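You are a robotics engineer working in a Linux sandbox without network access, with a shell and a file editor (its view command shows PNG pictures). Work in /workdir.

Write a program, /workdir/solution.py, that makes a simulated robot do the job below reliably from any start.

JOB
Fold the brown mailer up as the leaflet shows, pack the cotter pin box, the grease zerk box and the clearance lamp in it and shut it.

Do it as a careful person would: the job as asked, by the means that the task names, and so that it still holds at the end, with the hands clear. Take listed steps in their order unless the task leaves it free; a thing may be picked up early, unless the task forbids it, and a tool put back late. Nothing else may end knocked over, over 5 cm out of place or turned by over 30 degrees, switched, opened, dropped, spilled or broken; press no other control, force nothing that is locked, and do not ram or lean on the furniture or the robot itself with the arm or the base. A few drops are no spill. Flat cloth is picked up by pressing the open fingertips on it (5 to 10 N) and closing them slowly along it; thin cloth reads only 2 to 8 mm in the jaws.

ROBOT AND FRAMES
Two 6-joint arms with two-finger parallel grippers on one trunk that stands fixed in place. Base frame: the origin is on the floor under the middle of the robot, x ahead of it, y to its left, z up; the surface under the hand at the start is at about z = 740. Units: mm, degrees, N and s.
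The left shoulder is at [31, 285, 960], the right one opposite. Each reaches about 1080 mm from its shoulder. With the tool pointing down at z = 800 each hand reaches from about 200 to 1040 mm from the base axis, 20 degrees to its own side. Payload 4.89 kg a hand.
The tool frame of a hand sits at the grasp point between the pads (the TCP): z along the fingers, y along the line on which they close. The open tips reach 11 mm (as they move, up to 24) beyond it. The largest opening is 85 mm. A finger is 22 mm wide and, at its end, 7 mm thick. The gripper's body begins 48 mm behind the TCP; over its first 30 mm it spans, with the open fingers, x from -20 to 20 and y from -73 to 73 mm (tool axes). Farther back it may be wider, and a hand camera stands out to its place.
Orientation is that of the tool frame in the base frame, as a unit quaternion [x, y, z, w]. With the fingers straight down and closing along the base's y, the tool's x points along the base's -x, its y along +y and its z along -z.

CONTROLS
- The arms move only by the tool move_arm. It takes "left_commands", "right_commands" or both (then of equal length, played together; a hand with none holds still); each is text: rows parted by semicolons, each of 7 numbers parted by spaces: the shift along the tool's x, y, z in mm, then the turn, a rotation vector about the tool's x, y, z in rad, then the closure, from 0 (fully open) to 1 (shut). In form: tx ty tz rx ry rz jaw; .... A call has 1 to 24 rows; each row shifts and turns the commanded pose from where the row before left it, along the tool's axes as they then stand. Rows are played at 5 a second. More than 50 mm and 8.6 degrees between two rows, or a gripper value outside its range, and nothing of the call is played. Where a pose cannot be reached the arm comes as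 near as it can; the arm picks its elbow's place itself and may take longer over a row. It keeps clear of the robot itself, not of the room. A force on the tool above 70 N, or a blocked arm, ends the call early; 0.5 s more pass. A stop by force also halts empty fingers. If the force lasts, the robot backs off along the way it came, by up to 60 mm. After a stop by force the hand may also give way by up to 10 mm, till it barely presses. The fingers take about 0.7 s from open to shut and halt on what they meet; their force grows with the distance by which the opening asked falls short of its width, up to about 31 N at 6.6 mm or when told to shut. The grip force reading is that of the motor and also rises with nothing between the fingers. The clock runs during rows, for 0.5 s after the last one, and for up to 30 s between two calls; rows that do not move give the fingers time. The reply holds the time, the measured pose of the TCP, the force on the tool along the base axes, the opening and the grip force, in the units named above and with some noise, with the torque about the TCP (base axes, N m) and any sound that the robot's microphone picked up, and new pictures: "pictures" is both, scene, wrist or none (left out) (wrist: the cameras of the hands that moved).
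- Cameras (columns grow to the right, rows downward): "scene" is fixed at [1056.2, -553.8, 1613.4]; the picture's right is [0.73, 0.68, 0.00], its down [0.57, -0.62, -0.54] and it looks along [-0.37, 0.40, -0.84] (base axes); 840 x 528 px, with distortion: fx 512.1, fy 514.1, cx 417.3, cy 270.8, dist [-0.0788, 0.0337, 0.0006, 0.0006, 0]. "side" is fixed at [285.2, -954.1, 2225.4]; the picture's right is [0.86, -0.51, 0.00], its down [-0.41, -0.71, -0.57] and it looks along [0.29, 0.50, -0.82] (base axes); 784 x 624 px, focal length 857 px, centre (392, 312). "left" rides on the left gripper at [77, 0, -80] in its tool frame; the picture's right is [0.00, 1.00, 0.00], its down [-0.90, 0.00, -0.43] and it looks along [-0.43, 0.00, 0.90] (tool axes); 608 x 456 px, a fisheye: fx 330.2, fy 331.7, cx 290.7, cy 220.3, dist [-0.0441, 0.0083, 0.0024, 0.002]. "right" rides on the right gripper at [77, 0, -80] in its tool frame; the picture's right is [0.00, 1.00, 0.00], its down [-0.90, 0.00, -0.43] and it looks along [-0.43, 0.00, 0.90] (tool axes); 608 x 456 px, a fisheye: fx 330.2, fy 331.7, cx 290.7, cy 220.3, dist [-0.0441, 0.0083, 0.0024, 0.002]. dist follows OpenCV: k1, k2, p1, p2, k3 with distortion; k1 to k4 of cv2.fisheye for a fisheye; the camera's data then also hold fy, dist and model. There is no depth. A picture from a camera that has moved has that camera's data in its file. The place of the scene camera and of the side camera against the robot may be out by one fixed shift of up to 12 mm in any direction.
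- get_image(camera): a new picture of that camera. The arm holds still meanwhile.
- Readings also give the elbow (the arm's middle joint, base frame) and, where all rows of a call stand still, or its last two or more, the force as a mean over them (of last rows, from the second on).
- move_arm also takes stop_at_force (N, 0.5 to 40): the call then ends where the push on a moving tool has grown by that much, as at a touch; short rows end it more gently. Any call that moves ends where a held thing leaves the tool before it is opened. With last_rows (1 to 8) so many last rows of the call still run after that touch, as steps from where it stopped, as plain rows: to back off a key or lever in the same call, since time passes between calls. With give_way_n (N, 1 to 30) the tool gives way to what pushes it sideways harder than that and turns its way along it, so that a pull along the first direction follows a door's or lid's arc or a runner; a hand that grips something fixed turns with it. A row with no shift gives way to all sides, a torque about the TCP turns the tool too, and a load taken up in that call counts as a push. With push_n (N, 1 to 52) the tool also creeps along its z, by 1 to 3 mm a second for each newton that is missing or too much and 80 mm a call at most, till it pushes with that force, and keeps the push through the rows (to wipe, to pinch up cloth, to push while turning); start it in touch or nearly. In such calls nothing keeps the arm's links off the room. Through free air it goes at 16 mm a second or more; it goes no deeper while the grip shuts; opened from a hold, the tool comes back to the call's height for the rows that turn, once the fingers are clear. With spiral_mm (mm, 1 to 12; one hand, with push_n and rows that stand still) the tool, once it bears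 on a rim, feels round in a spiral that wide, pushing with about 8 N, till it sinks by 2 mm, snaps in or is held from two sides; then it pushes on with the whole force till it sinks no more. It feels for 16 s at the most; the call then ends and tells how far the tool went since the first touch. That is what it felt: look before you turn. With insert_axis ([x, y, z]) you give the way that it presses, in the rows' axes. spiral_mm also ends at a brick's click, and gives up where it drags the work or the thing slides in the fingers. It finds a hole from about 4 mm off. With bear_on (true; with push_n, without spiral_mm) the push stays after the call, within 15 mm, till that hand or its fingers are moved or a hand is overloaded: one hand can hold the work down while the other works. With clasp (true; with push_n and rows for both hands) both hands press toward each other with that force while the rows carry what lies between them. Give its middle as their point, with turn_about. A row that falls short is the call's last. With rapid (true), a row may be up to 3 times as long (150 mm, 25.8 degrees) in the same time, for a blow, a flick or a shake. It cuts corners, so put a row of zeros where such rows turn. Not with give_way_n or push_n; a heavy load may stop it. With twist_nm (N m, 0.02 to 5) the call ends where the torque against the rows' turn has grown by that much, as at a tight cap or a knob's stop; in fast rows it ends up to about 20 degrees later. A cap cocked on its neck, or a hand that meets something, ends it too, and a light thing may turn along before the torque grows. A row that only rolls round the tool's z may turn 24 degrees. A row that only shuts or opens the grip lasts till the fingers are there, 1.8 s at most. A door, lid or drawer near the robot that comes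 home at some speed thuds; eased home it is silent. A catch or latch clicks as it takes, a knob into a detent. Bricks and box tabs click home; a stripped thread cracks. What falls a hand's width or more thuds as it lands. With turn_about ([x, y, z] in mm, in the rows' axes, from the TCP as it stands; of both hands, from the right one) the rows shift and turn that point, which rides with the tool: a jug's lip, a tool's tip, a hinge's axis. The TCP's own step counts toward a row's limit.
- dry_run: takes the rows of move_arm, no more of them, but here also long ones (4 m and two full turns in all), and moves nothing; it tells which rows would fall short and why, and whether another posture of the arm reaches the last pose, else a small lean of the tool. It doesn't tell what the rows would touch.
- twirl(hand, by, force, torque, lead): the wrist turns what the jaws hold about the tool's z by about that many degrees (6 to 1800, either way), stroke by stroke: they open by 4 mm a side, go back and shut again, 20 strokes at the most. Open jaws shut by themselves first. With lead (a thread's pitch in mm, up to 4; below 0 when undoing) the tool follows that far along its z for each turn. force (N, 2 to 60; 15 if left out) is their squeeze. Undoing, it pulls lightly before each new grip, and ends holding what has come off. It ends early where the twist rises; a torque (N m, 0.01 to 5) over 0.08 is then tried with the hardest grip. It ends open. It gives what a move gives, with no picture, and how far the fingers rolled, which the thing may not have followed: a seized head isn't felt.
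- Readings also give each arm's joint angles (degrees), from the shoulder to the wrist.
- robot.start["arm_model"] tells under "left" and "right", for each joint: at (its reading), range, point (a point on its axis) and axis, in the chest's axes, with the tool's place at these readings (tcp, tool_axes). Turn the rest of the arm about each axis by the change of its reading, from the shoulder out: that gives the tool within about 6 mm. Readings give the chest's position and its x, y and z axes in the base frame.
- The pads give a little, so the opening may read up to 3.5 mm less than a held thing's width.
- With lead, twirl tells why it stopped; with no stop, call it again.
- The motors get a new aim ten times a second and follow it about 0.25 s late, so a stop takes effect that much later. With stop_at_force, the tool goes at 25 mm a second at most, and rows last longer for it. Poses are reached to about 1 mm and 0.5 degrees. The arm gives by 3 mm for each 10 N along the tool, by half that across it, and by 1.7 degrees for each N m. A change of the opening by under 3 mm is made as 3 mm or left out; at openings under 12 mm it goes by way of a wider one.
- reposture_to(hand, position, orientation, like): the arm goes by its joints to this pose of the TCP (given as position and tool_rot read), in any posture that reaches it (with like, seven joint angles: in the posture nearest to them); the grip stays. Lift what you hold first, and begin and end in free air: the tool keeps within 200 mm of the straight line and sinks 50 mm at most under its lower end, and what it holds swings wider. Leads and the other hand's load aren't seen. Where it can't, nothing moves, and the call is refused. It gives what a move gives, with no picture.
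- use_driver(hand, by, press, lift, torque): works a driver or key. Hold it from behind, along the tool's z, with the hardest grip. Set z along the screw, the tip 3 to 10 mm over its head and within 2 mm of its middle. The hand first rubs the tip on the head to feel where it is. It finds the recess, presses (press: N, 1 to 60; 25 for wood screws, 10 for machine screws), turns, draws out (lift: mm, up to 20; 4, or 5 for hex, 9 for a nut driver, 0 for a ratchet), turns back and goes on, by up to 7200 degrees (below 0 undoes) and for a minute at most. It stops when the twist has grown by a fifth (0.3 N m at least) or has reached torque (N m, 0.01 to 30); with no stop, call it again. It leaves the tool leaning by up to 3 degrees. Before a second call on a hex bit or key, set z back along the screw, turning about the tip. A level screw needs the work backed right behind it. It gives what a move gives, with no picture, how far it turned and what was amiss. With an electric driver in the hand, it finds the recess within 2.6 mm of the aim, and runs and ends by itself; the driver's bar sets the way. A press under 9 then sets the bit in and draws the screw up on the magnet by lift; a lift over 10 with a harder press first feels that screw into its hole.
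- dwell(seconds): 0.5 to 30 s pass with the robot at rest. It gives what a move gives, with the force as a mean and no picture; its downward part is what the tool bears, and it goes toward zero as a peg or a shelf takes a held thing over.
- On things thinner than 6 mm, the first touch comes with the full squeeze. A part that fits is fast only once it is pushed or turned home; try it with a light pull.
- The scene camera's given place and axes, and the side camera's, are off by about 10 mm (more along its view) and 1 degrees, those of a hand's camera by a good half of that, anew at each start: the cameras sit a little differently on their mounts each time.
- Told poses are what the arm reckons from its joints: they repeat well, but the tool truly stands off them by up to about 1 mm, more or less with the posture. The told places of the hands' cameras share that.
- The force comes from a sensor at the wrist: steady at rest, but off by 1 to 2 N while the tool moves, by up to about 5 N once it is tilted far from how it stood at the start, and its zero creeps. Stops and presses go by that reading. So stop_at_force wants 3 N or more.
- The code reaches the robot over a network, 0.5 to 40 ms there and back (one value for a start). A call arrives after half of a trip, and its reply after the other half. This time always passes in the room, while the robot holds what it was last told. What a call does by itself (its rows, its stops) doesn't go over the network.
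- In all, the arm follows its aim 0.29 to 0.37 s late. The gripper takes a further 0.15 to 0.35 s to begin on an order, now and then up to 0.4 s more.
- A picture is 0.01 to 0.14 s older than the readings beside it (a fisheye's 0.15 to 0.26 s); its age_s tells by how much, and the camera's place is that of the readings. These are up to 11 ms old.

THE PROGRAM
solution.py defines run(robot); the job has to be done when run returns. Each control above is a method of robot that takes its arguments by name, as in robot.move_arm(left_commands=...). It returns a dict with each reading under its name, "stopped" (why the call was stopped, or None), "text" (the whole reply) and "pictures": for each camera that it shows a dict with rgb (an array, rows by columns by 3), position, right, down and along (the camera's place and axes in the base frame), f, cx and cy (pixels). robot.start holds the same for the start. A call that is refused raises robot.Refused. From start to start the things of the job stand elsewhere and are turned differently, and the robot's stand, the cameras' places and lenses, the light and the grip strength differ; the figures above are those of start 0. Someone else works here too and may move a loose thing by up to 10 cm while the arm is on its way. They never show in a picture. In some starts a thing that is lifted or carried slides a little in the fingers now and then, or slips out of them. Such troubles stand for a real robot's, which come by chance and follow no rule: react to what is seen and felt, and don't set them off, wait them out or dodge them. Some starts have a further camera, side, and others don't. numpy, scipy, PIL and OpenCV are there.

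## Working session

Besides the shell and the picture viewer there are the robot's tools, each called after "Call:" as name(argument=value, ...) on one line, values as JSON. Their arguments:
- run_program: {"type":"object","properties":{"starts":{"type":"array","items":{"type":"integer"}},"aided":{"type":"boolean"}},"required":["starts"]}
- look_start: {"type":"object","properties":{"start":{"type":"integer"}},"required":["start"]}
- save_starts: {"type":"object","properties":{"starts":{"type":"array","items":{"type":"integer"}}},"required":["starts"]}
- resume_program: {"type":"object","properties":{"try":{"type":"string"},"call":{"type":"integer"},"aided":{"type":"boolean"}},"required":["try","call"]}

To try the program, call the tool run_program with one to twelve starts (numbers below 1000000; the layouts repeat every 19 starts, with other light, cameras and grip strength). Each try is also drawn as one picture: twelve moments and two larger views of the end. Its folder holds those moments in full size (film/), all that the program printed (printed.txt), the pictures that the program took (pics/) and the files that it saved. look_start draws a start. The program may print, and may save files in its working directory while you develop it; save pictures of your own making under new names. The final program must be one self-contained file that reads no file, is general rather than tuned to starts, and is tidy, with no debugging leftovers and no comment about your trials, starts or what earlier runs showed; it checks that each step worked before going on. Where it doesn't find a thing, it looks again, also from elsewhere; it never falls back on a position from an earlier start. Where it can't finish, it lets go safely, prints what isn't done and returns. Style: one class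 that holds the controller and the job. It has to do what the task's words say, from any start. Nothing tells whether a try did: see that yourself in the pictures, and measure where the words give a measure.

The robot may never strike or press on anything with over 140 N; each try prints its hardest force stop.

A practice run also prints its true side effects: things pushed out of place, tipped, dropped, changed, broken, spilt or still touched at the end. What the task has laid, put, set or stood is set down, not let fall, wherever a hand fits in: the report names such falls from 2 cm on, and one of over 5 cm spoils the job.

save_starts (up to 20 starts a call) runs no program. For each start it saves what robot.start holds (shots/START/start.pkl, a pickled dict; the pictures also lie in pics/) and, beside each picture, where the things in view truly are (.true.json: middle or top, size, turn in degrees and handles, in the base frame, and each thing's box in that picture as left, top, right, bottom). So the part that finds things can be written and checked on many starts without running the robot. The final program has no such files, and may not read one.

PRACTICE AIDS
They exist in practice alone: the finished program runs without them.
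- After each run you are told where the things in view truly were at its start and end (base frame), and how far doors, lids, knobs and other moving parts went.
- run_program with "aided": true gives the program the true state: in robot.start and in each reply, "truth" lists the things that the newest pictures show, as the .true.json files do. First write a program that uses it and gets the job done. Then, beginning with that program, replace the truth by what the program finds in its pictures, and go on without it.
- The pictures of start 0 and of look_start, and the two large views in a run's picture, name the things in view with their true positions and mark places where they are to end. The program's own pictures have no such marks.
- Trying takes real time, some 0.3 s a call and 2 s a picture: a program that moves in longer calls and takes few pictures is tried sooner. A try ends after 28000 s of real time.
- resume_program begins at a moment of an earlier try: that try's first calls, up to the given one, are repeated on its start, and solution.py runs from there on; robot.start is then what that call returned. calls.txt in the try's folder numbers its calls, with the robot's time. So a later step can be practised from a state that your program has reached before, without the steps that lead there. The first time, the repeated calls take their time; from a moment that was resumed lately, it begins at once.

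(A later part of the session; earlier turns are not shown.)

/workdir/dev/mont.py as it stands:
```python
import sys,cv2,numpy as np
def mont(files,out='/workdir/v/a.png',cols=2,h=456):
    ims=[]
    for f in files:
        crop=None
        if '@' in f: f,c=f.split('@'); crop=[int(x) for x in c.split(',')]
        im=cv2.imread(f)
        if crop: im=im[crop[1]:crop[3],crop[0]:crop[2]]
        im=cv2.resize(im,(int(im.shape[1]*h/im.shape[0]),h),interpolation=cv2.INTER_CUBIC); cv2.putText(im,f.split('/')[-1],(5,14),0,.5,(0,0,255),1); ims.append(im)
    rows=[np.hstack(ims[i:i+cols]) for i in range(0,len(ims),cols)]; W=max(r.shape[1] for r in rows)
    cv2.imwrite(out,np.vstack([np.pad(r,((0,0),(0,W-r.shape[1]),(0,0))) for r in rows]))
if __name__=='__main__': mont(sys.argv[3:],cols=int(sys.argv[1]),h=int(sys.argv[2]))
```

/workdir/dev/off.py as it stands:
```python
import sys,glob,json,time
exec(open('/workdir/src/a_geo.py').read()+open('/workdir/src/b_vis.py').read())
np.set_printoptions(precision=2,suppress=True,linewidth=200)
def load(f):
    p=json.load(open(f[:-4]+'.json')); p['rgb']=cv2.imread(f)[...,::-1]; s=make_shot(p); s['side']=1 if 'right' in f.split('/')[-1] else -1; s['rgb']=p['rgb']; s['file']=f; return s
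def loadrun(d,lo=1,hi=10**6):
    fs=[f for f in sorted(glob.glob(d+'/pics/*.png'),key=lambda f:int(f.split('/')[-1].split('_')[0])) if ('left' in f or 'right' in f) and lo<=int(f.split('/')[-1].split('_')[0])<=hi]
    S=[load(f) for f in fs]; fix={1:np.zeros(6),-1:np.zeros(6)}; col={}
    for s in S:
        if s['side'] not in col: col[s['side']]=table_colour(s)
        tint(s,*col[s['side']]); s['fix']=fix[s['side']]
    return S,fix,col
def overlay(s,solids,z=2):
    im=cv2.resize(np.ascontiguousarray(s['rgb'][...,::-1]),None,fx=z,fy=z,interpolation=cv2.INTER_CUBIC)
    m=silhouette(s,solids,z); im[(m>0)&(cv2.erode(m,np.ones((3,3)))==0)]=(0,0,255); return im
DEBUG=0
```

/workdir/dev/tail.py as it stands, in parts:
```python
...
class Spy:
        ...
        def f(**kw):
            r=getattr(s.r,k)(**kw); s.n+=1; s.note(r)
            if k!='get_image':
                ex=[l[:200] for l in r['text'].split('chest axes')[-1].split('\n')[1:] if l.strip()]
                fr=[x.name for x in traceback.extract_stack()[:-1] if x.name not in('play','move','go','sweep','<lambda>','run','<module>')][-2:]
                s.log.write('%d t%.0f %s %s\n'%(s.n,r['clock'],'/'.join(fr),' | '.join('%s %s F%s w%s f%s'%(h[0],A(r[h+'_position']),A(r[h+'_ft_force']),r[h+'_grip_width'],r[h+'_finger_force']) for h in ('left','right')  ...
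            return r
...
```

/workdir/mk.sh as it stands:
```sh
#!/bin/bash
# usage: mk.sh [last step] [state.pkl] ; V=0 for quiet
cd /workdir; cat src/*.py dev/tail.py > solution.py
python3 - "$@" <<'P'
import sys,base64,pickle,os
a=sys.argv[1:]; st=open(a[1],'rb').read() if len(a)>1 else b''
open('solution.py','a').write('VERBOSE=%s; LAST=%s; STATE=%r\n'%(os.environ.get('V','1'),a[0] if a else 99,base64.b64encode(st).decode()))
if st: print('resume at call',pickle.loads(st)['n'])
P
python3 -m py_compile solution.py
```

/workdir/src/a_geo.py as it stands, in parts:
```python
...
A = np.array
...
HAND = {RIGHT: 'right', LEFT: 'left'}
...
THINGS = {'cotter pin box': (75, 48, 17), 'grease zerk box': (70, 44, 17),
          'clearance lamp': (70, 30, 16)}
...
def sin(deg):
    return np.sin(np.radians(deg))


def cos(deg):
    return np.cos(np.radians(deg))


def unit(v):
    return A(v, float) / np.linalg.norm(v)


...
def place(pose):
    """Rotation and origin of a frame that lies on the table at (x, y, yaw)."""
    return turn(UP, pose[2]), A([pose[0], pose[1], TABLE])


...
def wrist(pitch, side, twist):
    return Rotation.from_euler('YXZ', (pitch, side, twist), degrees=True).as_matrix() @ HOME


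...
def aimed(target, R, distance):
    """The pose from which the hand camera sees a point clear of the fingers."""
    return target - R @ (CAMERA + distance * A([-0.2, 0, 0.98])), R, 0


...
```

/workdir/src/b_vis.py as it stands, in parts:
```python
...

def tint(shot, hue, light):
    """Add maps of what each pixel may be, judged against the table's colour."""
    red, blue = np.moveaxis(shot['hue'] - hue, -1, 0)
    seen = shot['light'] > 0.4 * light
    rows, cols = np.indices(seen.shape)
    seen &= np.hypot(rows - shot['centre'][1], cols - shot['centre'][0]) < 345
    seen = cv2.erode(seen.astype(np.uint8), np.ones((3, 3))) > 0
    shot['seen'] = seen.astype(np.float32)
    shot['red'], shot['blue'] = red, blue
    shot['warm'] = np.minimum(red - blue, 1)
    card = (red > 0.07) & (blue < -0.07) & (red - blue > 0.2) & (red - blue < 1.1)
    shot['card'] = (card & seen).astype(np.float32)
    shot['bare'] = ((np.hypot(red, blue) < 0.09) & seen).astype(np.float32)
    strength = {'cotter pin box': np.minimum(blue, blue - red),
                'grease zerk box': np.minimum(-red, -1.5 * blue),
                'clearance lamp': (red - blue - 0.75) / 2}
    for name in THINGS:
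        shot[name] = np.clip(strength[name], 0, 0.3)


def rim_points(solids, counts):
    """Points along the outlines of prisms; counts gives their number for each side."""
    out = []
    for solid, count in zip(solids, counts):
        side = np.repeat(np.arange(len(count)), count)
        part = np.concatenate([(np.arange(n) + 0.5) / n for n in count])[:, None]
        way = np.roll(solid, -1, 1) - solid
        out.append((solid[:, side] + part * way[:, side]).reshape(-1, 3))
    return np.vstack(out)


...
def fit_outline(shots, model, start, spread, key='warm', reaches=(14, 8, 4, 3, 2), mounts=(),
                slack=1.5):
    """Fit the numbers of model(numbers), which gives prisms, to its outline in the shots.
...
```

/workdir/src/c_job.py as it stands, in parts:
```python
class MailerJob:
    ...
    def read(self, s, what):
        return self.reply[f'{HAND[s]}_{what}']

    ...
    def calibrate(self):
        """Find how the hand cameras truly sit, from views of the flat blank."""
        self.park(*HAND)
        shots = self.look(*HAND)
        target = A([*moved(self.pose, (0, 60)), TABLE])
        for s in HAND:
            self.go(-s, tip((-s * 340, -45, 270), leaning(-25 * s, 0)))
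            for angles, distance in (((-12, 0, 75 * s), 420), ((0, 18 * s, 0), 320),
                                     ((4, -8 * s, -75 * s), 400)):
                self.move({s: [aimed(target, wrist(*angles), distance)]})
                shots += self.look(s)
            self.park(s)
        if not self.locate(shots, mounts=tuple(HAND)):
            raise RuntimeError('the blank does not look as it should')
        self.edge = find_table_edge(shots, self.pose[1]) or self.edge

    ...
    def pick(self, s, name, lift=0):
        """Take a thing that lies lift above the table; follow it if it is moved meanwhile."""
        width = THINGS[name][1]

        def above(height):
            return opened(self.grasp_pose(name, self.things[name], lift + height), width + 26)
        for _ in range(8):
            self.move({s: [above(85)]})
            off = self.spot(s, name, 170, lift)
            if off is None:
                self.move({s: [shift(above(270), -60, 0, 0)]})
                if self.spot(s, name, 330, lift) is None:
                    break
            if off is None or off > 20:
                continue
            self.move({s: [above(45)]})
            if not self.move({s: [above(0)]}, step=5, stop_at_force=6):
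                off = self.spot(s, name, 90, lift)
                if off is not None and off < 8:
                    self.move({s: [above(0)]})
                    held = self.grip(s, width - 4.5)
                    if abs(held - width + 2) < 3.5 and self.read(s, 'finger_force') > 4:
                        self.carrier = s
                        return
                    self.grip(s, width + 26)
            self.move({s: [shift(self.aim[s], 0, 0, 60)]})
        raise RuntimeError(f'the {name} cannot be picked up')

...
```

Call:
run_program(starts=[12], aided=true)

```text
start 12: the program ran to its end; ended at 96 s after 75 calls; force stops 0; side effects: none; picture: runs/034_start12/film.png
truly, at the start (base frame, mm): brown mailer middle [646.0, -113.0, 741.0], turned -104.0 degrees; cotter pin box middle [819.0, 194.0, 748.0], turned 29.0 degrees; brown mailer inside top [650.0, -114.0, 743.0], turned -104.0 degrees; grease zerk box middle [777.0, 350.0, 748.0], turned -176.0 degrees; clearance lamp middle [792.0, -350.0, 748.0], turned -95.0 degrees; brown mailer right inner wall middle [596.0, -321.0, 741.0], turned to 0.0 degrees (shut 90.0, open 0.0); brown mailer right wall top middle [605.0, -283.0, 741.0], turned to 0.0 degrees (shut 90.0, open 0.0); brown mailer right front ear middle [529.0, -208.0, 741.0], turned to -0.0 degrees (shut 90.0, open 0.0); brown mailer right outer wall middle [614.0, -244.0, 741.0], turned to -0.0 degrees (shut 90.0, open 0.0); brown mailer right back ear middle [707.0, -251.0, 741.0], turned to 0.0 degrees (shut 90.0, open 0.0); brown mailer front wall middle [556.0, -91.0, 741.0], turned to -0.0 degrees (shut 90.0, open 0.0); brown mailer back wall middle [737.0, -135.0, 741.0], turned to -0.0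 degrees (shut 90.0, open 0.0); brown mailer right lid wing middle [798.0, -267.0, 741.0], turned to 0.0 degrees (shut 90.0, open 0.0); brown mailer left inner wall middle [697.0, 95.0, 741.0], turned to 0.0 degrees (shut 90.0, open 0.0); brown mailer lid middle [825.0, -157.0, 741.0], turned to -0.0 degrees (shut 90.0, open 0.0); brown mailer left front ear middle [585.0, 25.0, 741.0], turned to -0.0 degrees (shut 90.0, open 0.0)
truly, at the end (base frame, mm): brown mailer middle [577.0, -64.0, 742.0], turned -91.0 degrees; cotter pin box middle [819.0, 194.0, 748.0], turned 29.0 degrees; brown mailer inside top [581.0, -64.0, 743.0], turned -91.0 degrees; grease zerk box middle [777.0, 350.0, 748.0], turned -176.0 degrees; clearance lamp middle [781.0, -380.0, 748.0], turned -179.0 degrees; brown mailer left back ear middle [671.0, 54.0, 742.0], turned to 0.0 degrees (shut 90.0, open 0.0); brown mailer back wall middle [670.0, -66.0, 742.0], turned to -0.0 degrees (shut 90.0, open 0.0); brown mailer left outer wall middle [580.0, 71.0, 742.0], turned to 0.0 degrees (shut 90.0, open 0.0); brown mailer left lid wing middle [763.0, 46.0, 742.0], turned to 0.0 degrees (shut 90.0, open 0.0); brown mailer left wall top middle [581.0, 111.0, 742.0], turned to -0.0 degrees (shut 90.0, open 0.0); brown mailer lid middle [761.0, -68.0, 741.0], turned to 0.0 degrees (shut 90.0, open 0.0); brown mailer left inner wall middle [581.0, 150.0, 742.0], turned to 0.0 degrees (shut 90.0, open 0.0); brown mailer left front ear middle [488.0, 58.0, 742.0], turned to 0.0 degrees (shut 90.0, open 0.0); brown mailer front wall middle [484.0, -62.0, 742.0], turned to 0.0 degrees (shut 90.0, open 0.0); brown mailer right back ear middle [666.0, -186.0, 742.0], turned to 0.0 degrees (shut 90.0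, open 0.0); brown mailer right outer wall middle [574.0, -199.0, 742.0], turned to 0.0 degrees (shut 90.0, open 0.0)
truly, parts that move: brown mailer right inner wall turns from 90 (shut) to 0 (open) degrees: 0 at the start, 0 to 0 on the way, 0 at the end; brown mailer right wall top turns from 90 (shut) to 0 (open) degrees: 0 at the start, 0 to 0 on the way, -0 at the end; brown mailer right front ear turns from 90 (shut) to 0 (open) degrees: -0 at the start, -0 to -0 on the way, 0 at the end; brown mailer right outer wall turns from 90 (shut) to 0 (open) degrees: -0 at the start, -0 to -0 on the way, 0 at the end; brown mailer right back ear turns from 90 (shut) to 0 (open) degrees: 0 at the start, 0 to 0 on the way, 0 at the end; brown mailer front wall turns from 90 (shut) to 0 (open) degrees: -0 at the start, -0 to -0 on the way, 0 at the end; brown mailer back wall turns from 90 (shut) to 0 (open) degrees: -0 at the start, -0 to -0 on the way, -0 at the end; brown mailer right lid wing turns from 90 (shut) to 0 (open) degrees: 0 at the start, 0 to 0 on the way, 0 at the end
== 0 laying the blank out call 0
4 loc ok [ 644.2 -119.1 -103.7] 0.93 err [-1.8 -6.1  0.3] 
8 spot cleara 7 [191.9 202.2 -83.4] err [ 3.4 -3.3 -2. ] z0
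12 spot cleara 9 [184.6 199.1 -80.3] err [2.1 4.5 1. ] z0
16 spot cleara 10 [193.4 202.2 -82. ] err [ 3.1 -4.8 -0.6] z0
20 spot cleara 5 [189.  200.5 -83.2] err [ 2.4 -0.2 -1.8] z0
31 loc ok [ 643.8 -118.9 -103.6] 0.93 err [-2.2 -5.9  0.4] 
goal [571.5 -70.  -90. ] edge 486.5 leaflet 1014.0
38 loc ok [611.7 -81.4 -99.5] 0.82 err [-2.3 -6.4 -0.5] 
45 loc ok [585.1 -70.1 -93.8] 0.84 err [-2.9 -6.1  0.2] 
52 loc ok [574.5 -69.4 -91.4] 0.83 err [-2.5 -5.4 -0.4] 
FAILED laying the blank out 74 a place is out of reach of the left hand ['lay_out', 'calibrate', 'move', 'play']
```

```bash
cd /workdir/dev; cat > t7.py <<'E'
from off import *
import pickle
S=pickle.load(open('/workdir/shots/12/start.pkl','rb'))
def stretch(s,pose):
    sh=A(S['chest position'])+S['arm_model'][HAND[s]]['point'][0]
    arm=pose[0]-242*pose[1][:,2]-sh; h=np.arctan2(arm[1],arm[0])-s*np.arcsin(134/np.hypot(*arm[:2])); ac=A([-np.sin(h),np.cos(h),0])
    return round(np.linalg.norm(arm+100*unit(np.cross(ac,pose[1][:,2]))-s*134*ac))
print(wrist(10,0,0)[:,2],wrist(0,10,0)[:,2],wrist(0,0,75)[:,0])
for s in (1,-1):
  for an,D in (((-12,0,75*s),420),((0,0,75*s),400),((6,0,75*s),400),((0,18*s,0),320),((4,-8*s,-75*s),400),((15,-8*s,-75*s),400),((15,0,-75*s),380)):
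    print(s,an,D,[stretch(s,aimed(A([x,y,740]),wrist(*an),D)) for x in (620,715) for y in (-70,50)],aimed(A([620,0,740]),wrist(*an),D)[0])
E
python3 t7.py
```

```text
[-0.17  0.   -0.98] [ 0.    0.17 -0.98] [-0.26 -0.97  0.  ]
1 (-12, 0, 75) 420 [547, 617, 613, 678] [ 549.28   -6.76 1063.98]
1 (0, 0, 75) 400 [639, 701, 712, 769] [ 619.22   -2.9  1052.  ]
1 (6, 0, 75) 400 [686, 745, 762, 816] [ 651.84   -2.9  1050.37]
1 (0, 18, 0) 320 [543, 588, 628, 669] [633.   -72.19 962.17]
1 (4, -8, -75) 400 [711, 780, 782, 846] [ 640.75   46.29 1047.86]
1 (15, -8, -75) 400 [792, 855, 868, 927] [ 699.11   46.29 1038.25]
1 (15, 0, -75) 380 [745, 800, 825, 876] [ 695.93   -0.97 1022.37]
-1 (-12, 0, -75) 420 [630, 558, 689, 623] [ 549.28    6.76 1063.98]
-1 (0, 0, -75) 400 [712, 648, 780, 720] [ 619.22    2.9  1052.  ]
-1 (6, 0, -75) 400 [756, 695, 826, 770] [ 651.84    2.9  1050.37]
-1 (0, -18, 0) 320 [597, 549, 677, 634] [633.    72.19 962.17]
-1 (4, 8, 75) 400 [793, 721, 858, 792] [ 640.75  -46.29 1047.86]
-1 (15, 8, 75) 400 [867, 802, 938, 877] [ 699.11  -46.29 1038.25]
-1 (15, 0, 75) 380 [810, 753, 885, 832] [ 695.93    0.97 1022.37]
```

```bash
cd /workdir; sed -i 's/(((-12, 0, 75 \* s), 420), ((0, 18 \* s, 0), 320),/(((-8, 4 * s, 75 * s), 400), ((0, 18 * s, 0), 320),/; s/((4, -8 \* s, -75 \* s), 400))/((-10, -5 * s, -75 * s), 380))/; s/if off is not None and off < 8:/if off is not None and off < 12:/' src/c_job.py; ./mk.sh
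```

```text
(no output)
```

Call:
run_program(starts=[12], aided=true)

```text
start 12: the program ran to its end; ended at 651 s after 345 calls; force stops 0; side effects: none; picture: runs/035_start12/film.png
truly, at the start (base frame, mm): brown mailer middle [646.0, -113.0, 741.0], turned -104.0 degrees; cotter pin box middle [819.0, 194.0, 748.0], turned 29.0 degrees; brown mailer inside top [650.0, -114.0, 743.0], turned -104.0 degrees; grease zerk box middle [777.0, 350.0, 748.0], turned -176.0 degrees; clearance lamp middle [792.0, -350.0, 748.0], turned -95.0 degrees; brown mailer right inner wall middle [596.0, -321.0, 741.0], turned to 0.0 degrees (shut 90.0, open 0.0); brown mailer right wall top middle [605.0, -283.0, 741.0], turned to 0.0 degrees (shut 90.0, open 0.0); brown mailer right front ear middle [529.0, -208.0, 741.0], turned to -0.0 degrees (shut 90.0, open 0.0); brown mailer right outer wall middle [614.0, -244.0, 741.0], turned to -0.0 degrees (shut 90.0, open 0.0); brown mailer right back ear middle [707.0, -251.0, 741.0], turned to 0.0 degrees (shut 90.0, open 0.0); brown mailer front wall middle [556.0, -91.0, 741.0], turned to -0.0 degrees (shut 90.0, open 0.0); brown mailer back wall middle [737.0, -135.0, 741.0], turned to -0.0 degrees (shut 90.0, open 0.0); brown mailer right lid wing middle [798.0, -267.0, 741.0], turned to 0.0 degrees (shut 90.0, open 0.0); brown mailer left inner wall middle [697.0, 95.0, 741.0], turned to 0.0 degrees (shut 90.0, open 0.0); brown mailer lid middle [825.0, -157.0, 741.0], turned to -0.0 degrees (shut 90.0, open 0.0); brown mailer left front ear middle [585.0, 25.0, 741.0], turned to -0.0 degrees (shut 90.0, open 0.0)
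truly, at the end (base frame, mm): brown mailer middle [575.0, -52.0, 741.0], turned -89.0 degrees; cotter pin box middle [577.0, -3.0, 751.0], turned -2.0 degrees; brown mailer inside top [579.0, -52.0, 743.0], turned -89.0 degrees; grease zerk box middle [583.0, -107.0, 751.0], turned -179.0 degrees; clearance lamp middle [576.0, -58.0, 751.0], turned -180.0 degrees; brown mailer left wall top middle [573.0, 43.0, 814.0], turned to 93.5 degrees (shut 90.0, open 0.0); brown mailer right wall top middle [577.0, -147.0, 814.0], turned to 93.4 degrees (shut 90.0, open 0.0); brown mailer left lid wing middle [574.0, 33.0, 789.0], turned to 92.8 degrees (shut 90.0, open 0.0); brown mailer right lid wing middle [577.0, -137.0, 789.0], turned to 95.2 degrees (shut 90.0, open 0.0); brown mailer left outer wall middle [573.0, 46.0, 778.0], turned to 89.6 degrees (shut 90.0, open 0.0); brown mailer left front ear middle [542.0, 42.0, 777.0], turned to 89.5 degrees (shut 90.0, open 0.0); brown mailer right outer wall middle [578.0, -151.0, 778.0], turned to 89.6 degrees (shut 90.0, open 0.0); brown mailer right front ear middle [546.0, -148.0, 777.0], turned to 89.5 degrees (shut 90.0, open 0.0); brown mailer left inner wall middle [573.0, 39.0, 778.0], turned to 86.0 degrees (shut 90.0, open 0.0); brown mailer right inner wall middle [577.0, -144.0, 778.0], turned to 86.1 degrees (shut 90.0, open 0.0); brown mailer left back ear middle [604.0, 44.0, 776.0], turned to 89.5 degrees (shut 90.0, open 0.0)
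truly, parts that move: brown mailer right inner wall turns from 90 (shut) to 0 (open) degrees: 0 at the start, 0 to 108.4 on the way, 86.1 at the end; brown mailer right wall top turns from 90 (shut) to 0 (open) degrees: 0 at the start, 0 to 93.6 on the way, 93.4 at the end; brown mailer right front ear turns from 90 (shut) to 0 (open) degrees: -0 at the start, -19.7 to 153.6 on the way, 89.5 at the end; brown mailer right outer wall turns from 90 (shut) to 0 (open) degrees: -0 at the start, -0 to 90.4 on the way, 89.6 at the end; brown mailer right back ear turns from 90 (shut) to 0 (open) degrees: 0 at the start, -20.8 to 154.5 on the way, 89.5 at the end; brown mailer front wall turns from 90 (shut) to 0 (open) degrees: -0 at the start, -5 to 145.1 on the way, 89.3 at the end; brown mailer back wall turns from 90 (shut) to 0 (open) degrees: -0 at the start, -1.7 to 145.3 on the way, 91 at the end; brown mailer right lid wing turns from 90 (shut) to 0 (open) degrees: 0 at the start, -0.2 to 165.8 on the way, 95.2 at the end
4.5 -69.4 -91.4] 0.83 err [-2.5 -6.4 -0.4] 
63 loc ok [577.4 -64.3 -91.3] 0.88 err [ 0.4 -1.3 -0.3] 
== 1 front and back wall call 63
80 loc ok [573.7 -61.5 -89.6] 0.89 err [-0.3 -2.5  0.4] Fr52/51 Ba41/40 Li1/1
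103 loc ok [577.4 -59.4 -89. ] 0.83 err [ 1.4 -0.4 -0. ] Fr88/? Ba85/? Li1/?
== 2 right side wall call 103
109 loc ok [577.6 -59.5 -89.3] 0.80 err [ 1.6 -1.5 -0.3] Ba84/82 Li-0/1
125 loc ok [578.  -59.2 -89.3] 0.82 err [ 1.  -1.2 -0.3] Ba84/83 Li1/1 rfe90/89 rbe90/90
150 loc ok [578.4 -58.7 -89.2] 0.89 err [ 1.4 -0.7 -0.2] Ba89/? Li1/?
== 3 left side wall call 150
156 loc ok [580.6 -58.7 -88.7] 0.73 err [ 2.6 -0.7  0.3] Ba90/88 Li-1/1
168 loc ok [580.2 -58.8 -88.9] 0.73 err [ 1.2 -0.8  0.1] Ba90/89 Li-0/1 lfe90/90 lbe90/92
194 loc ok [579.1 -59.5 -89.2] 0.96 err [ 1.1 -0.5 -0.2] Ba90/? Li1/?
== 4 packing the cotter pin box call 194
199 spot cotter 6 [-249.7  243.9   27.4] err [ 0.3 -0.3 -0.7] z0
203 spot cotter None [-249.7  243.9   27.4] err [28.3 70.7 -1.7] z0
207 spot cotter 77 [-179.6  214.3   28.5] err [-0.3  0.2 -0.7] z0
210 spot cotter 1 [-179.4  215.1   28.4] err [ 0.5 -0.  -0.7] z0
214 spot cotter 0 [-179.5  215.    28.4] err [ 0.4  0.1 -0.7] z0
220 spot cotter 3 [-18.3  -2.6  -0.5] err [ 2.2 -0.3 -0.6] z90
230 spot cotter 4 [-52.    1.4  -5.7] err [-0.2 -0.5 -3.8] z3
235 loc ok [579.1 -53.1 -89.4] 0.97 err [ 1.1 -1.1 -0.4] Li1/?
== 5 packing the grease zerk box call 235
240 spot grease 6 [-400.3  202.9    3.7] err [ 0.5 -0.6  0.3] z0
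244 spot grease 2 [-400.8  201.1    3.9] err [-1.3 -0.1  0.5] z0
250 spot grease 3 [20.9 -5.9 -3.4] err [-3.6 -0.1 -3.8] z87
260 spot grease 13 [47.2 -4.5 -2.2] err [-11.9  -0.4  -2.5] z3
265 loc ok [580.1 -53.4 -89.3] 0.95 err [ 1.1 -0.4 -0.3] Li1/?
== 6 packing the clearance lamp call 265
270 spot cleara None [336.2 193.2  -4.9] err [ 0.3 -8.3 -4.2] z0
273 spot cleara 9 [329.4 191.3  -1.7] err [-1.7 -1.5 -1.1] z0
276 spot cleara 2 [328.1 190.7  -3.4] err [-2.2 -0.2 -2.7] z0
280 spot cleara 9 [329.5 199.9  -3.4] err [ 7.  -1.5 -2.7] z0
286 spot cleara 4 [ 1.5 -7.6 -3.5] err [ 3.6  0.  -4.8] z89
293 spot cleara 12 [-0.2 -1.2 -7.2] err [-1.1  1.8 -6.5] z3
298 loc ok [580.  -53.1 -89.2] 0.96 err [ 1.  -0.1 -0.2] Li1/?
== 7 wings and tuck flap call 298
312 loc ok [581.9 -53.2 -88.9] 0.97 err [ 0.9 -0.2  0.1] Li-1/? lw93/93
334 loc ok [581.7 -53.5 -88.8] 1.16 err [ 0.7 -0.5  0.2] Li-1/? Fl50/50 rw93/95 lw93/93
== 8 shutting the lid call 334
345 loc ok [575.7 -53.9 -88.5] 0.91 err [ 0.7 -1.9  0.5] Li90/?
DONE 345
```

View /workdir/runs/035_start12/film.png

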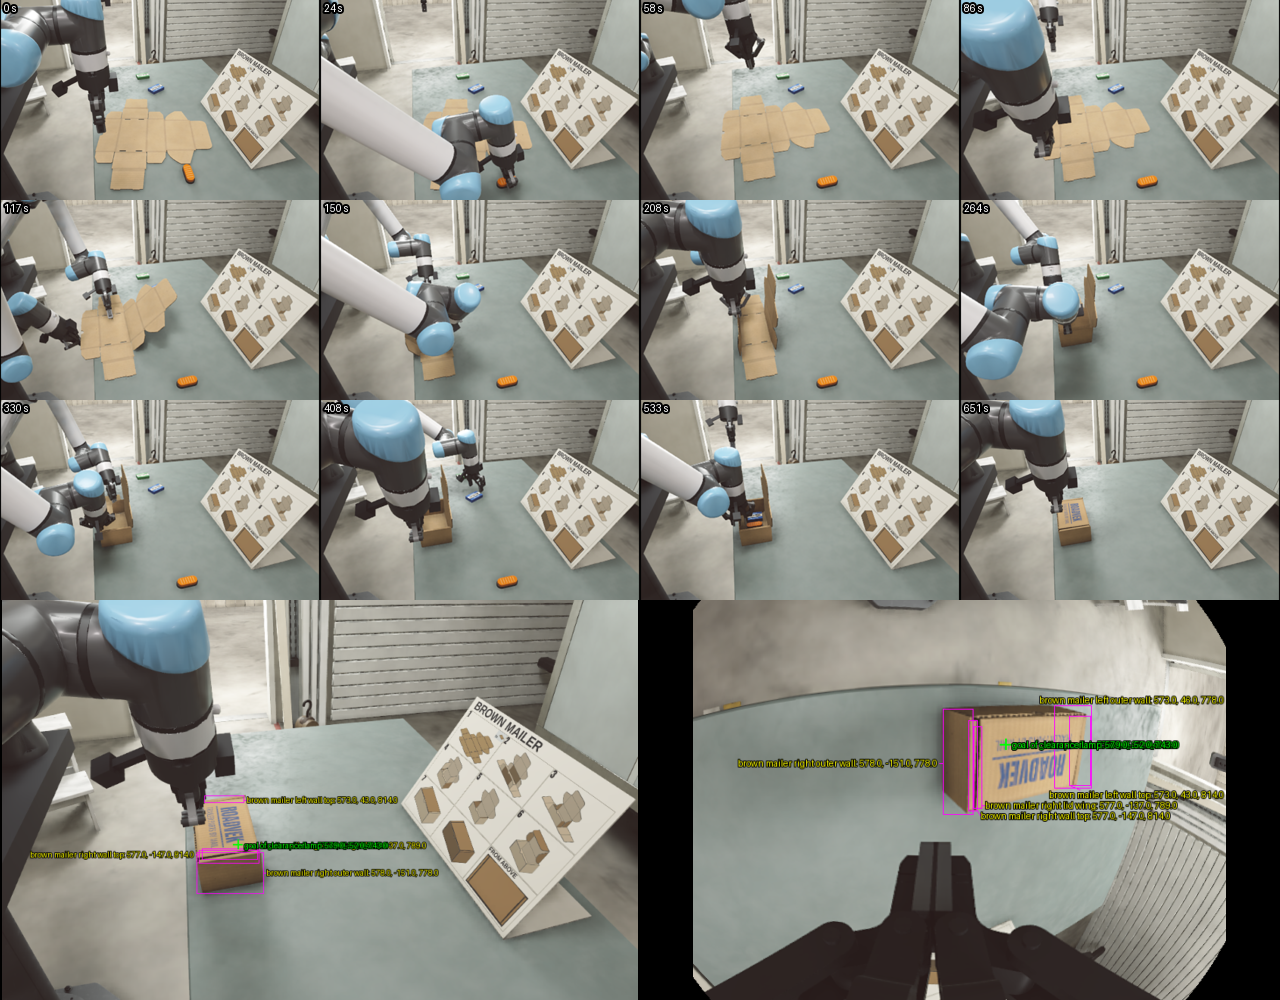

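```bash
cd /workdir; ls runs/035_start12; P=runs/035_start12/pics; python3 dev/mont.py 4 300 $P/203_left.png $P/214_left.png $P/220_left.png $P/250_left.png $P/260_left.png $P/270_right.png $P/280_right.png $P/293_right.png; grep -B1 '>>' runs/035_start12/log.txt | grep -v '^--' | cut -c1-170 | head -60
```

```text
calls.txt
film
film.png
fits.pkl
log.txt
pics
printed.txt
solution.py
state0.pkl
state1.pkl
state2.pkl
state3.pkl
state4.pkl
state5.pkl
state6.pkl
state7.pkl
state8.pkl
16 t24 put_aside/set_down r [ 777.5 -379.5  768.1] F[0.  0.3 0.6] w30.0 f24.6
      >> stopped in row 11 (right hand): the force on the tool changed by as much as was asked; the commanded pose now lies on the row's line, as far along as the tool go
69 t100 raise_back/hold_down l [566.1  18.8 763.3] F[ 1.7 -1.3  1.5] w0.0 f28.7
      >> stopped in row 10 (left hand): the force on the tool changed by as much as was asked; the commanded pose now lies on the row's line, as far along as the tool got
84 t136 stand_walls/hold_down l [572.4 140.8 765.6] F[ 0.8 -0.5  0.8] w0.0 f28.8
      >> stopped in row 11 (left hand): the force on the tool changed by as much as was asked; the commanded pose now lies on the row's line, as far along as the tool got
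143 t294 lock_side/press_rim r [ 572.1 -149.6  840. ] F[-0.3  0.1  2.4] w0.0 f29.5
      >> heard: click, click
      >> stopped in row 13 (right hand): the force on the tool changed by as much as was asked; the commanded pose now lies on the row's line, as far along as the tool go
181 t377 lock_side/roll_side l [572.2  36.4 777.6] F[-0.2 -1.5 -1. ] w12.7 f1.8
      >> heard: click, click
      >> stopped in row 4 (left hand): the held thing left the tool; the commanded pose is now the measured one
187 t387 lock_side/press_rim l [571.4  31.4 839.9] F[-0.2  0.5  1.7] w0.0 f28.3
      >> stopped in row 13 (left hand): the force on the tool changed by as much as was asked; the commanded pose now lies on the row's line, as far along as the tool got
222 t433 bring/set_down l [576.5 -42.  768.8] F[0.6 0.  1. ] w47.1 f20.7
      >> stopped in row 7 (left hand): the force on the tool changed by as much as was asked; the commanded pose now lies on the row's line, as far along as the tool got
252 t474 bring/set_down l [579.8 -72.8 770.1] F[0.6 0.1 1.2] w43.1 f19.7
      >> stopped in row 7 (left hand): the force on the tool changed by as much as was asked; the commanded pose now lies on the row's line, as far along as the tool got
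288 t519 bring/set_down r [581.6 -55.4 778.7] F[ 0.9  0.1 -1. ] w30.4 f23.8
      >> stopped in row 4 (right hand): the force on the tool changed by as much as was asked; the commanded pose now lies on the row's line, as far along as the tool got[ WARN:0@0.028] global loadsave.cpp:275 findDecoder imread_('runs/035_start12/pics/214_left.png'): can't open/read file: check file path/integrity
Traceback (most recent call last):
  File "/workdir/dev/mont.py", line 12, in <module>
    if __name__=='__main__': mont(sys.argv[3:],cols=int(sys.argv[1]),h=int(sys.argv[2]))
                             ~~~~^^^^^^^^^^^^^^^^^^^^^^^^^^^^^^^^^^^^^^^^^^^^^^^^^^^^^^^
  File "/workdir/dev/mont.py", line 9, in mont
    im=cv2.resize(im,(int(im.shape[1]*h/im.shape[0]),h),interpolation=cv2.INTER_CUBIC); cv2.putText(im,f.split('/')[-1],(5,14),0,.5,(0,0,255),1); ims.append(im)
                          ^^^^^^^^
AttributeError: 'NoneType' object has no attribute 'shape'
```

View /workdir/v/a.png

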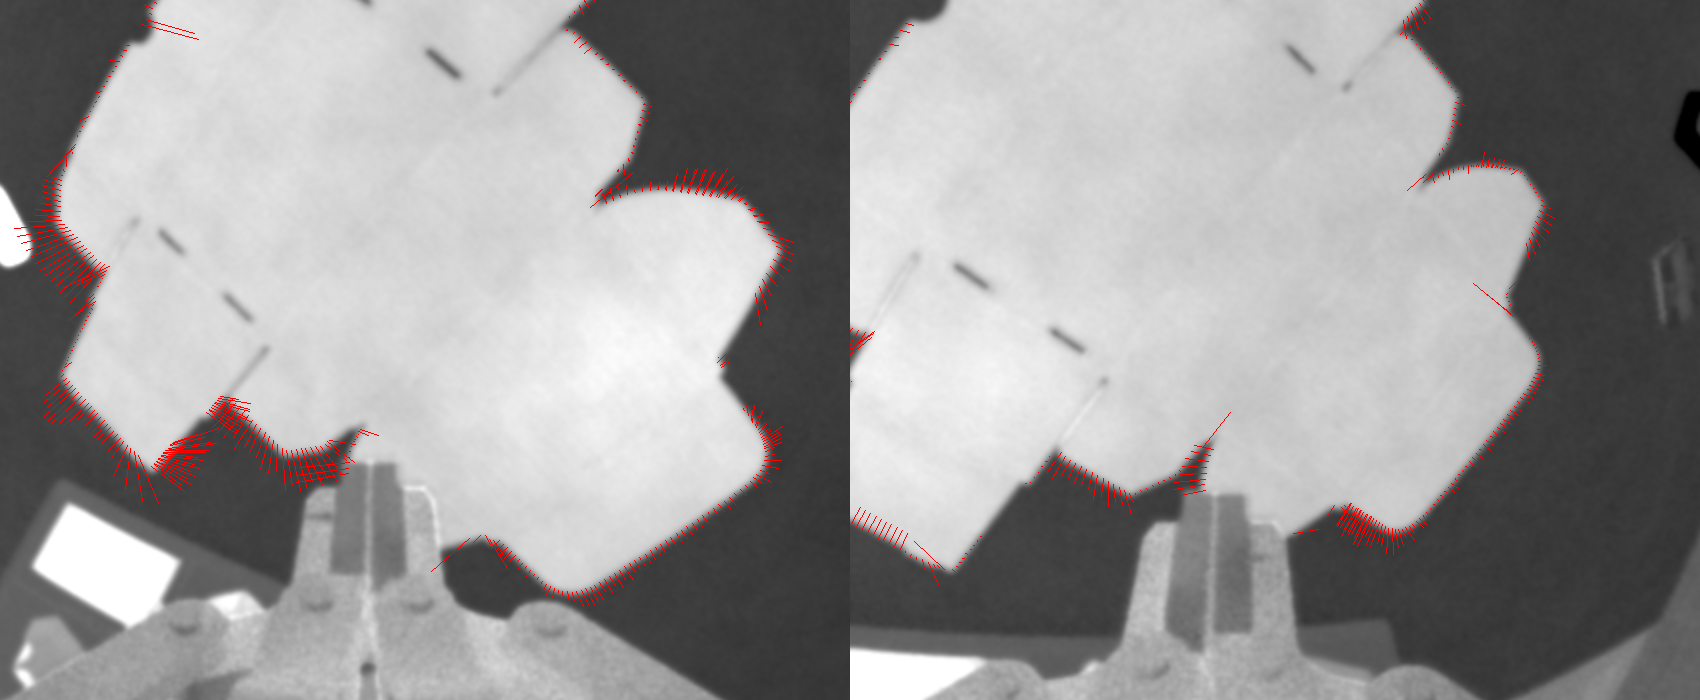

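```bash
cd /workdir; ls runs/035_start12/pics | grep png | tr '\n' ' '; sed -n 196,204p runs/035_start12/calls.txt | tr '\n' ';'; du -sh runs; df -h . | tail -1
```

```text
000_left.png 000_right.png 000_scene.png 000_side.png 003_right.png 004_left.png 009_right.png 014_right.png 027_right.png 028_left.png 035_right.png 036_left.png 044_right.png 045_left.png 048_right.png 049_left.png 054_right.png 057_right.png 061_right.png 067_left.png 071_left.png 074_left.png 098_right.png 127_right.png 128_left.png 135_right.png 154_right.png 181_right.png 182_left.png 189_left.png 203_left.png 230_right.png 231_left.png 236_left.png 241_left.png 245_left.png 248_left.png 252_left.png 258_left.png 269_left.png 273_right.png 274_left.png 280_left.png 284_left.png 290_left.png 301_left.png 305_right.png 306_left.png 311_right.png 314_right.png 317_right.png 322_right.png 328_right.png 335_right.png 339_right.png 340_left.png 355_right.png 356_left.png 378_right.png 379_left.png 390_right.png 391_left.png 196 401.4 s move_arm;197 402.9 s move_arm;198 403.9 s dwell;199 403.9 s get_image;200 404.9 s move_arm;201 407.4 s move_arm;202 408.4 s dwell;203 408.4 s get_image;204 409.7 s move_arm;559M	runs
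/dev/vda        252G  2.1G   80G   3% /
```

```bash
cd /workdir; cat >> dev/off.py <<'E'
import pickle
def picmap(d,n0=0):
    ns=[int(l.split()[0]) for l in open(d+'/calls.txt') if 'get_image' in l]
    fs=sorted([f for f in glob.glob(d+'/pics/*.png') if not f.split('/')[-1].startswith('000')],key=lambda f:int(f.split('/')[-1].split('_')[0]))
    return dict(zip(ns[-len(fs):],fs))
def fits(d):
    out=[]; f=open(d+'/fits.pkl','rb')
    try:
        while True: out.append(pickle.load(f))
    except EOFError: return out
def getshot(d,n,F=None):
    F=F or fits(d); r=([x for x in F if x['pics'][-1][0]<=n] or F)[-1]
    s=load(picmap(d)[n]); tint(s,*r['colour'][s['side']]); s['fix']=r['mount'][s['side']].copy(); return s
def rdir(k): return glob.glob(f'/workdir/runs/{k}*')[0]
E
cat > dev/show.py <<'E'
from off import *; from mont import mont
d=rdir(sys.argv[1]); m=picmap(d); mont([m[int(n.split('@')[0])]+('@'+n.split('@')[1] if '@' in n else '') for n in sys.argv[4:]],cols=int(sys.argv[2]),h=int(sys.argv[3]))
E
cd dev; python3 show.py 035 4 300 203 214 220 250 260 270 280 293
```

```text
(no output)
```

View /workdir/v/a.png

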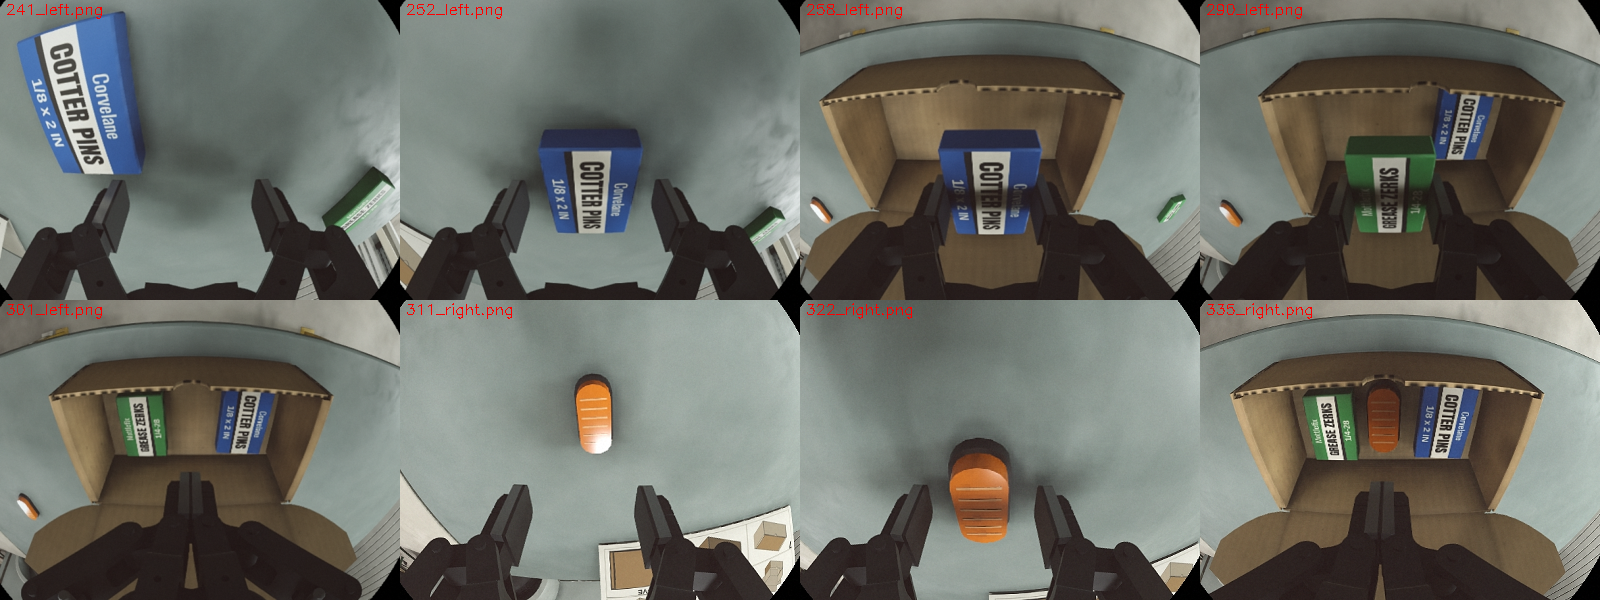

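```bash
cd /workdir; python3 - <<'E'
s=open('src/b_vis.py').read()
a=s.index("def tint("); b=s.index("def rim_points")
s=s[:a]+'''def tint(shot, hue, light):
    """Add maps of what each pixel may be, judged against the table's colour."""
    red, blue = np.moveaxis(shot['hue'] - hue, -1, 0)
    shot['warm'] = np.minimum(red - blue, 1)
    strength = {'cotter pin box': np.minimum(blue, blue - red),
                'grease zerk box': np.minimum(-red, -1.5 * blue),
                'clearance lamp': (np.minimum(red - blue, 2.2 * red) - 0.75) / 2}
    _, glare = cv2.connectedComponents((shot['light'] > max(1.25 * light, 235)).astype(np.uint8))
    on_lens = np.setdiff1d(glare[strength['clearance lamp'] > 0.1], 0)
    strength['clearance lamp'][np.isin(glare, on_lens)] = 0.3
    seen = shot['light'] > 0.4 * light
    for name in THINGS:
        shot[name] = np.clip(strength[name], 0, 0.3)
        seen |= (shot[name] > 0.2) & (shot['light'] > 0.25 * light)
    rows, cols = np.indices(seen.shape)
    seen &= np.hypot(rows - shot['centre'][1], cols - shot['centre'][0]) < 345
    seen = cv2.erode(seen.astype(np.uint8), np.ones((3, 3))) > 0
    card = (red > 0.07) & (blue < -0.07) & (red - blue > 0.2) & (red - blue < 1.1)
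    for key, mask in (('seen', seen), ('card', card), ('bare', np.hypot(red, blue) < 0.09)):
        shot[key] = (mask & seen).astype(np.float32)


'''+s[b:]
open('src/b_vis.py','w').write(s)
E
cd dev; cat > t8.py <<'E'
from off import *
d=rdir('035'); F=fits(d); ims=[]
for n,name in ((214,0),(250,1),(260,1),(220,2),(270,2),(280,2),(286,2),(293,2)):
    s=getshot(d,n,F); k=list(THINGS)[name]
    im=np.dstack([s['seen']*60,s[k]*800,s['card']*100]).astype(np.uint8); ims.append(cv2.resize(im,(400,300)))
cv2.imwrite('/workdir/v/a.png',np.vstack([np.hstack(ims[:4]),np.hstack(ims[4:])]))
S=[getshot(d,n,F) for n in (270,273,276,280)]
def lens(x):
    a=np.radians(np.arange(-90,91,30)); out=[]
    for L,W,z in (x[3:6],x[6:9]):
        h=np.column_stack([L/2-W/2+W/2*np.cos(a),W/2*np.sin(a),0*a+z]); out.append(np.vstack([h,h*(-1,-1,1)]))
    M,o=place(x); return [A(out)@M.T+o]
print(fit_outline(S,lens,A([781,-380,1,68,28,7,62,23,16.]),[2,2,2,5,5,5,5,5,.1],'clearance lamp',(20,14,8,6,4,3),slack=3))
E
python3 t8.py
```

```text
(array([ 779.62, -380.26,    0.04,   68.14,   27.95,    5.35,   57.26,   24.88,   15.99]), array([0.87, 0.15, 0.58, 1.56, 0.68, 1.31, 2.1 , 0.82, 0.1 ]), np.float64(1.0795454545454546))
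```

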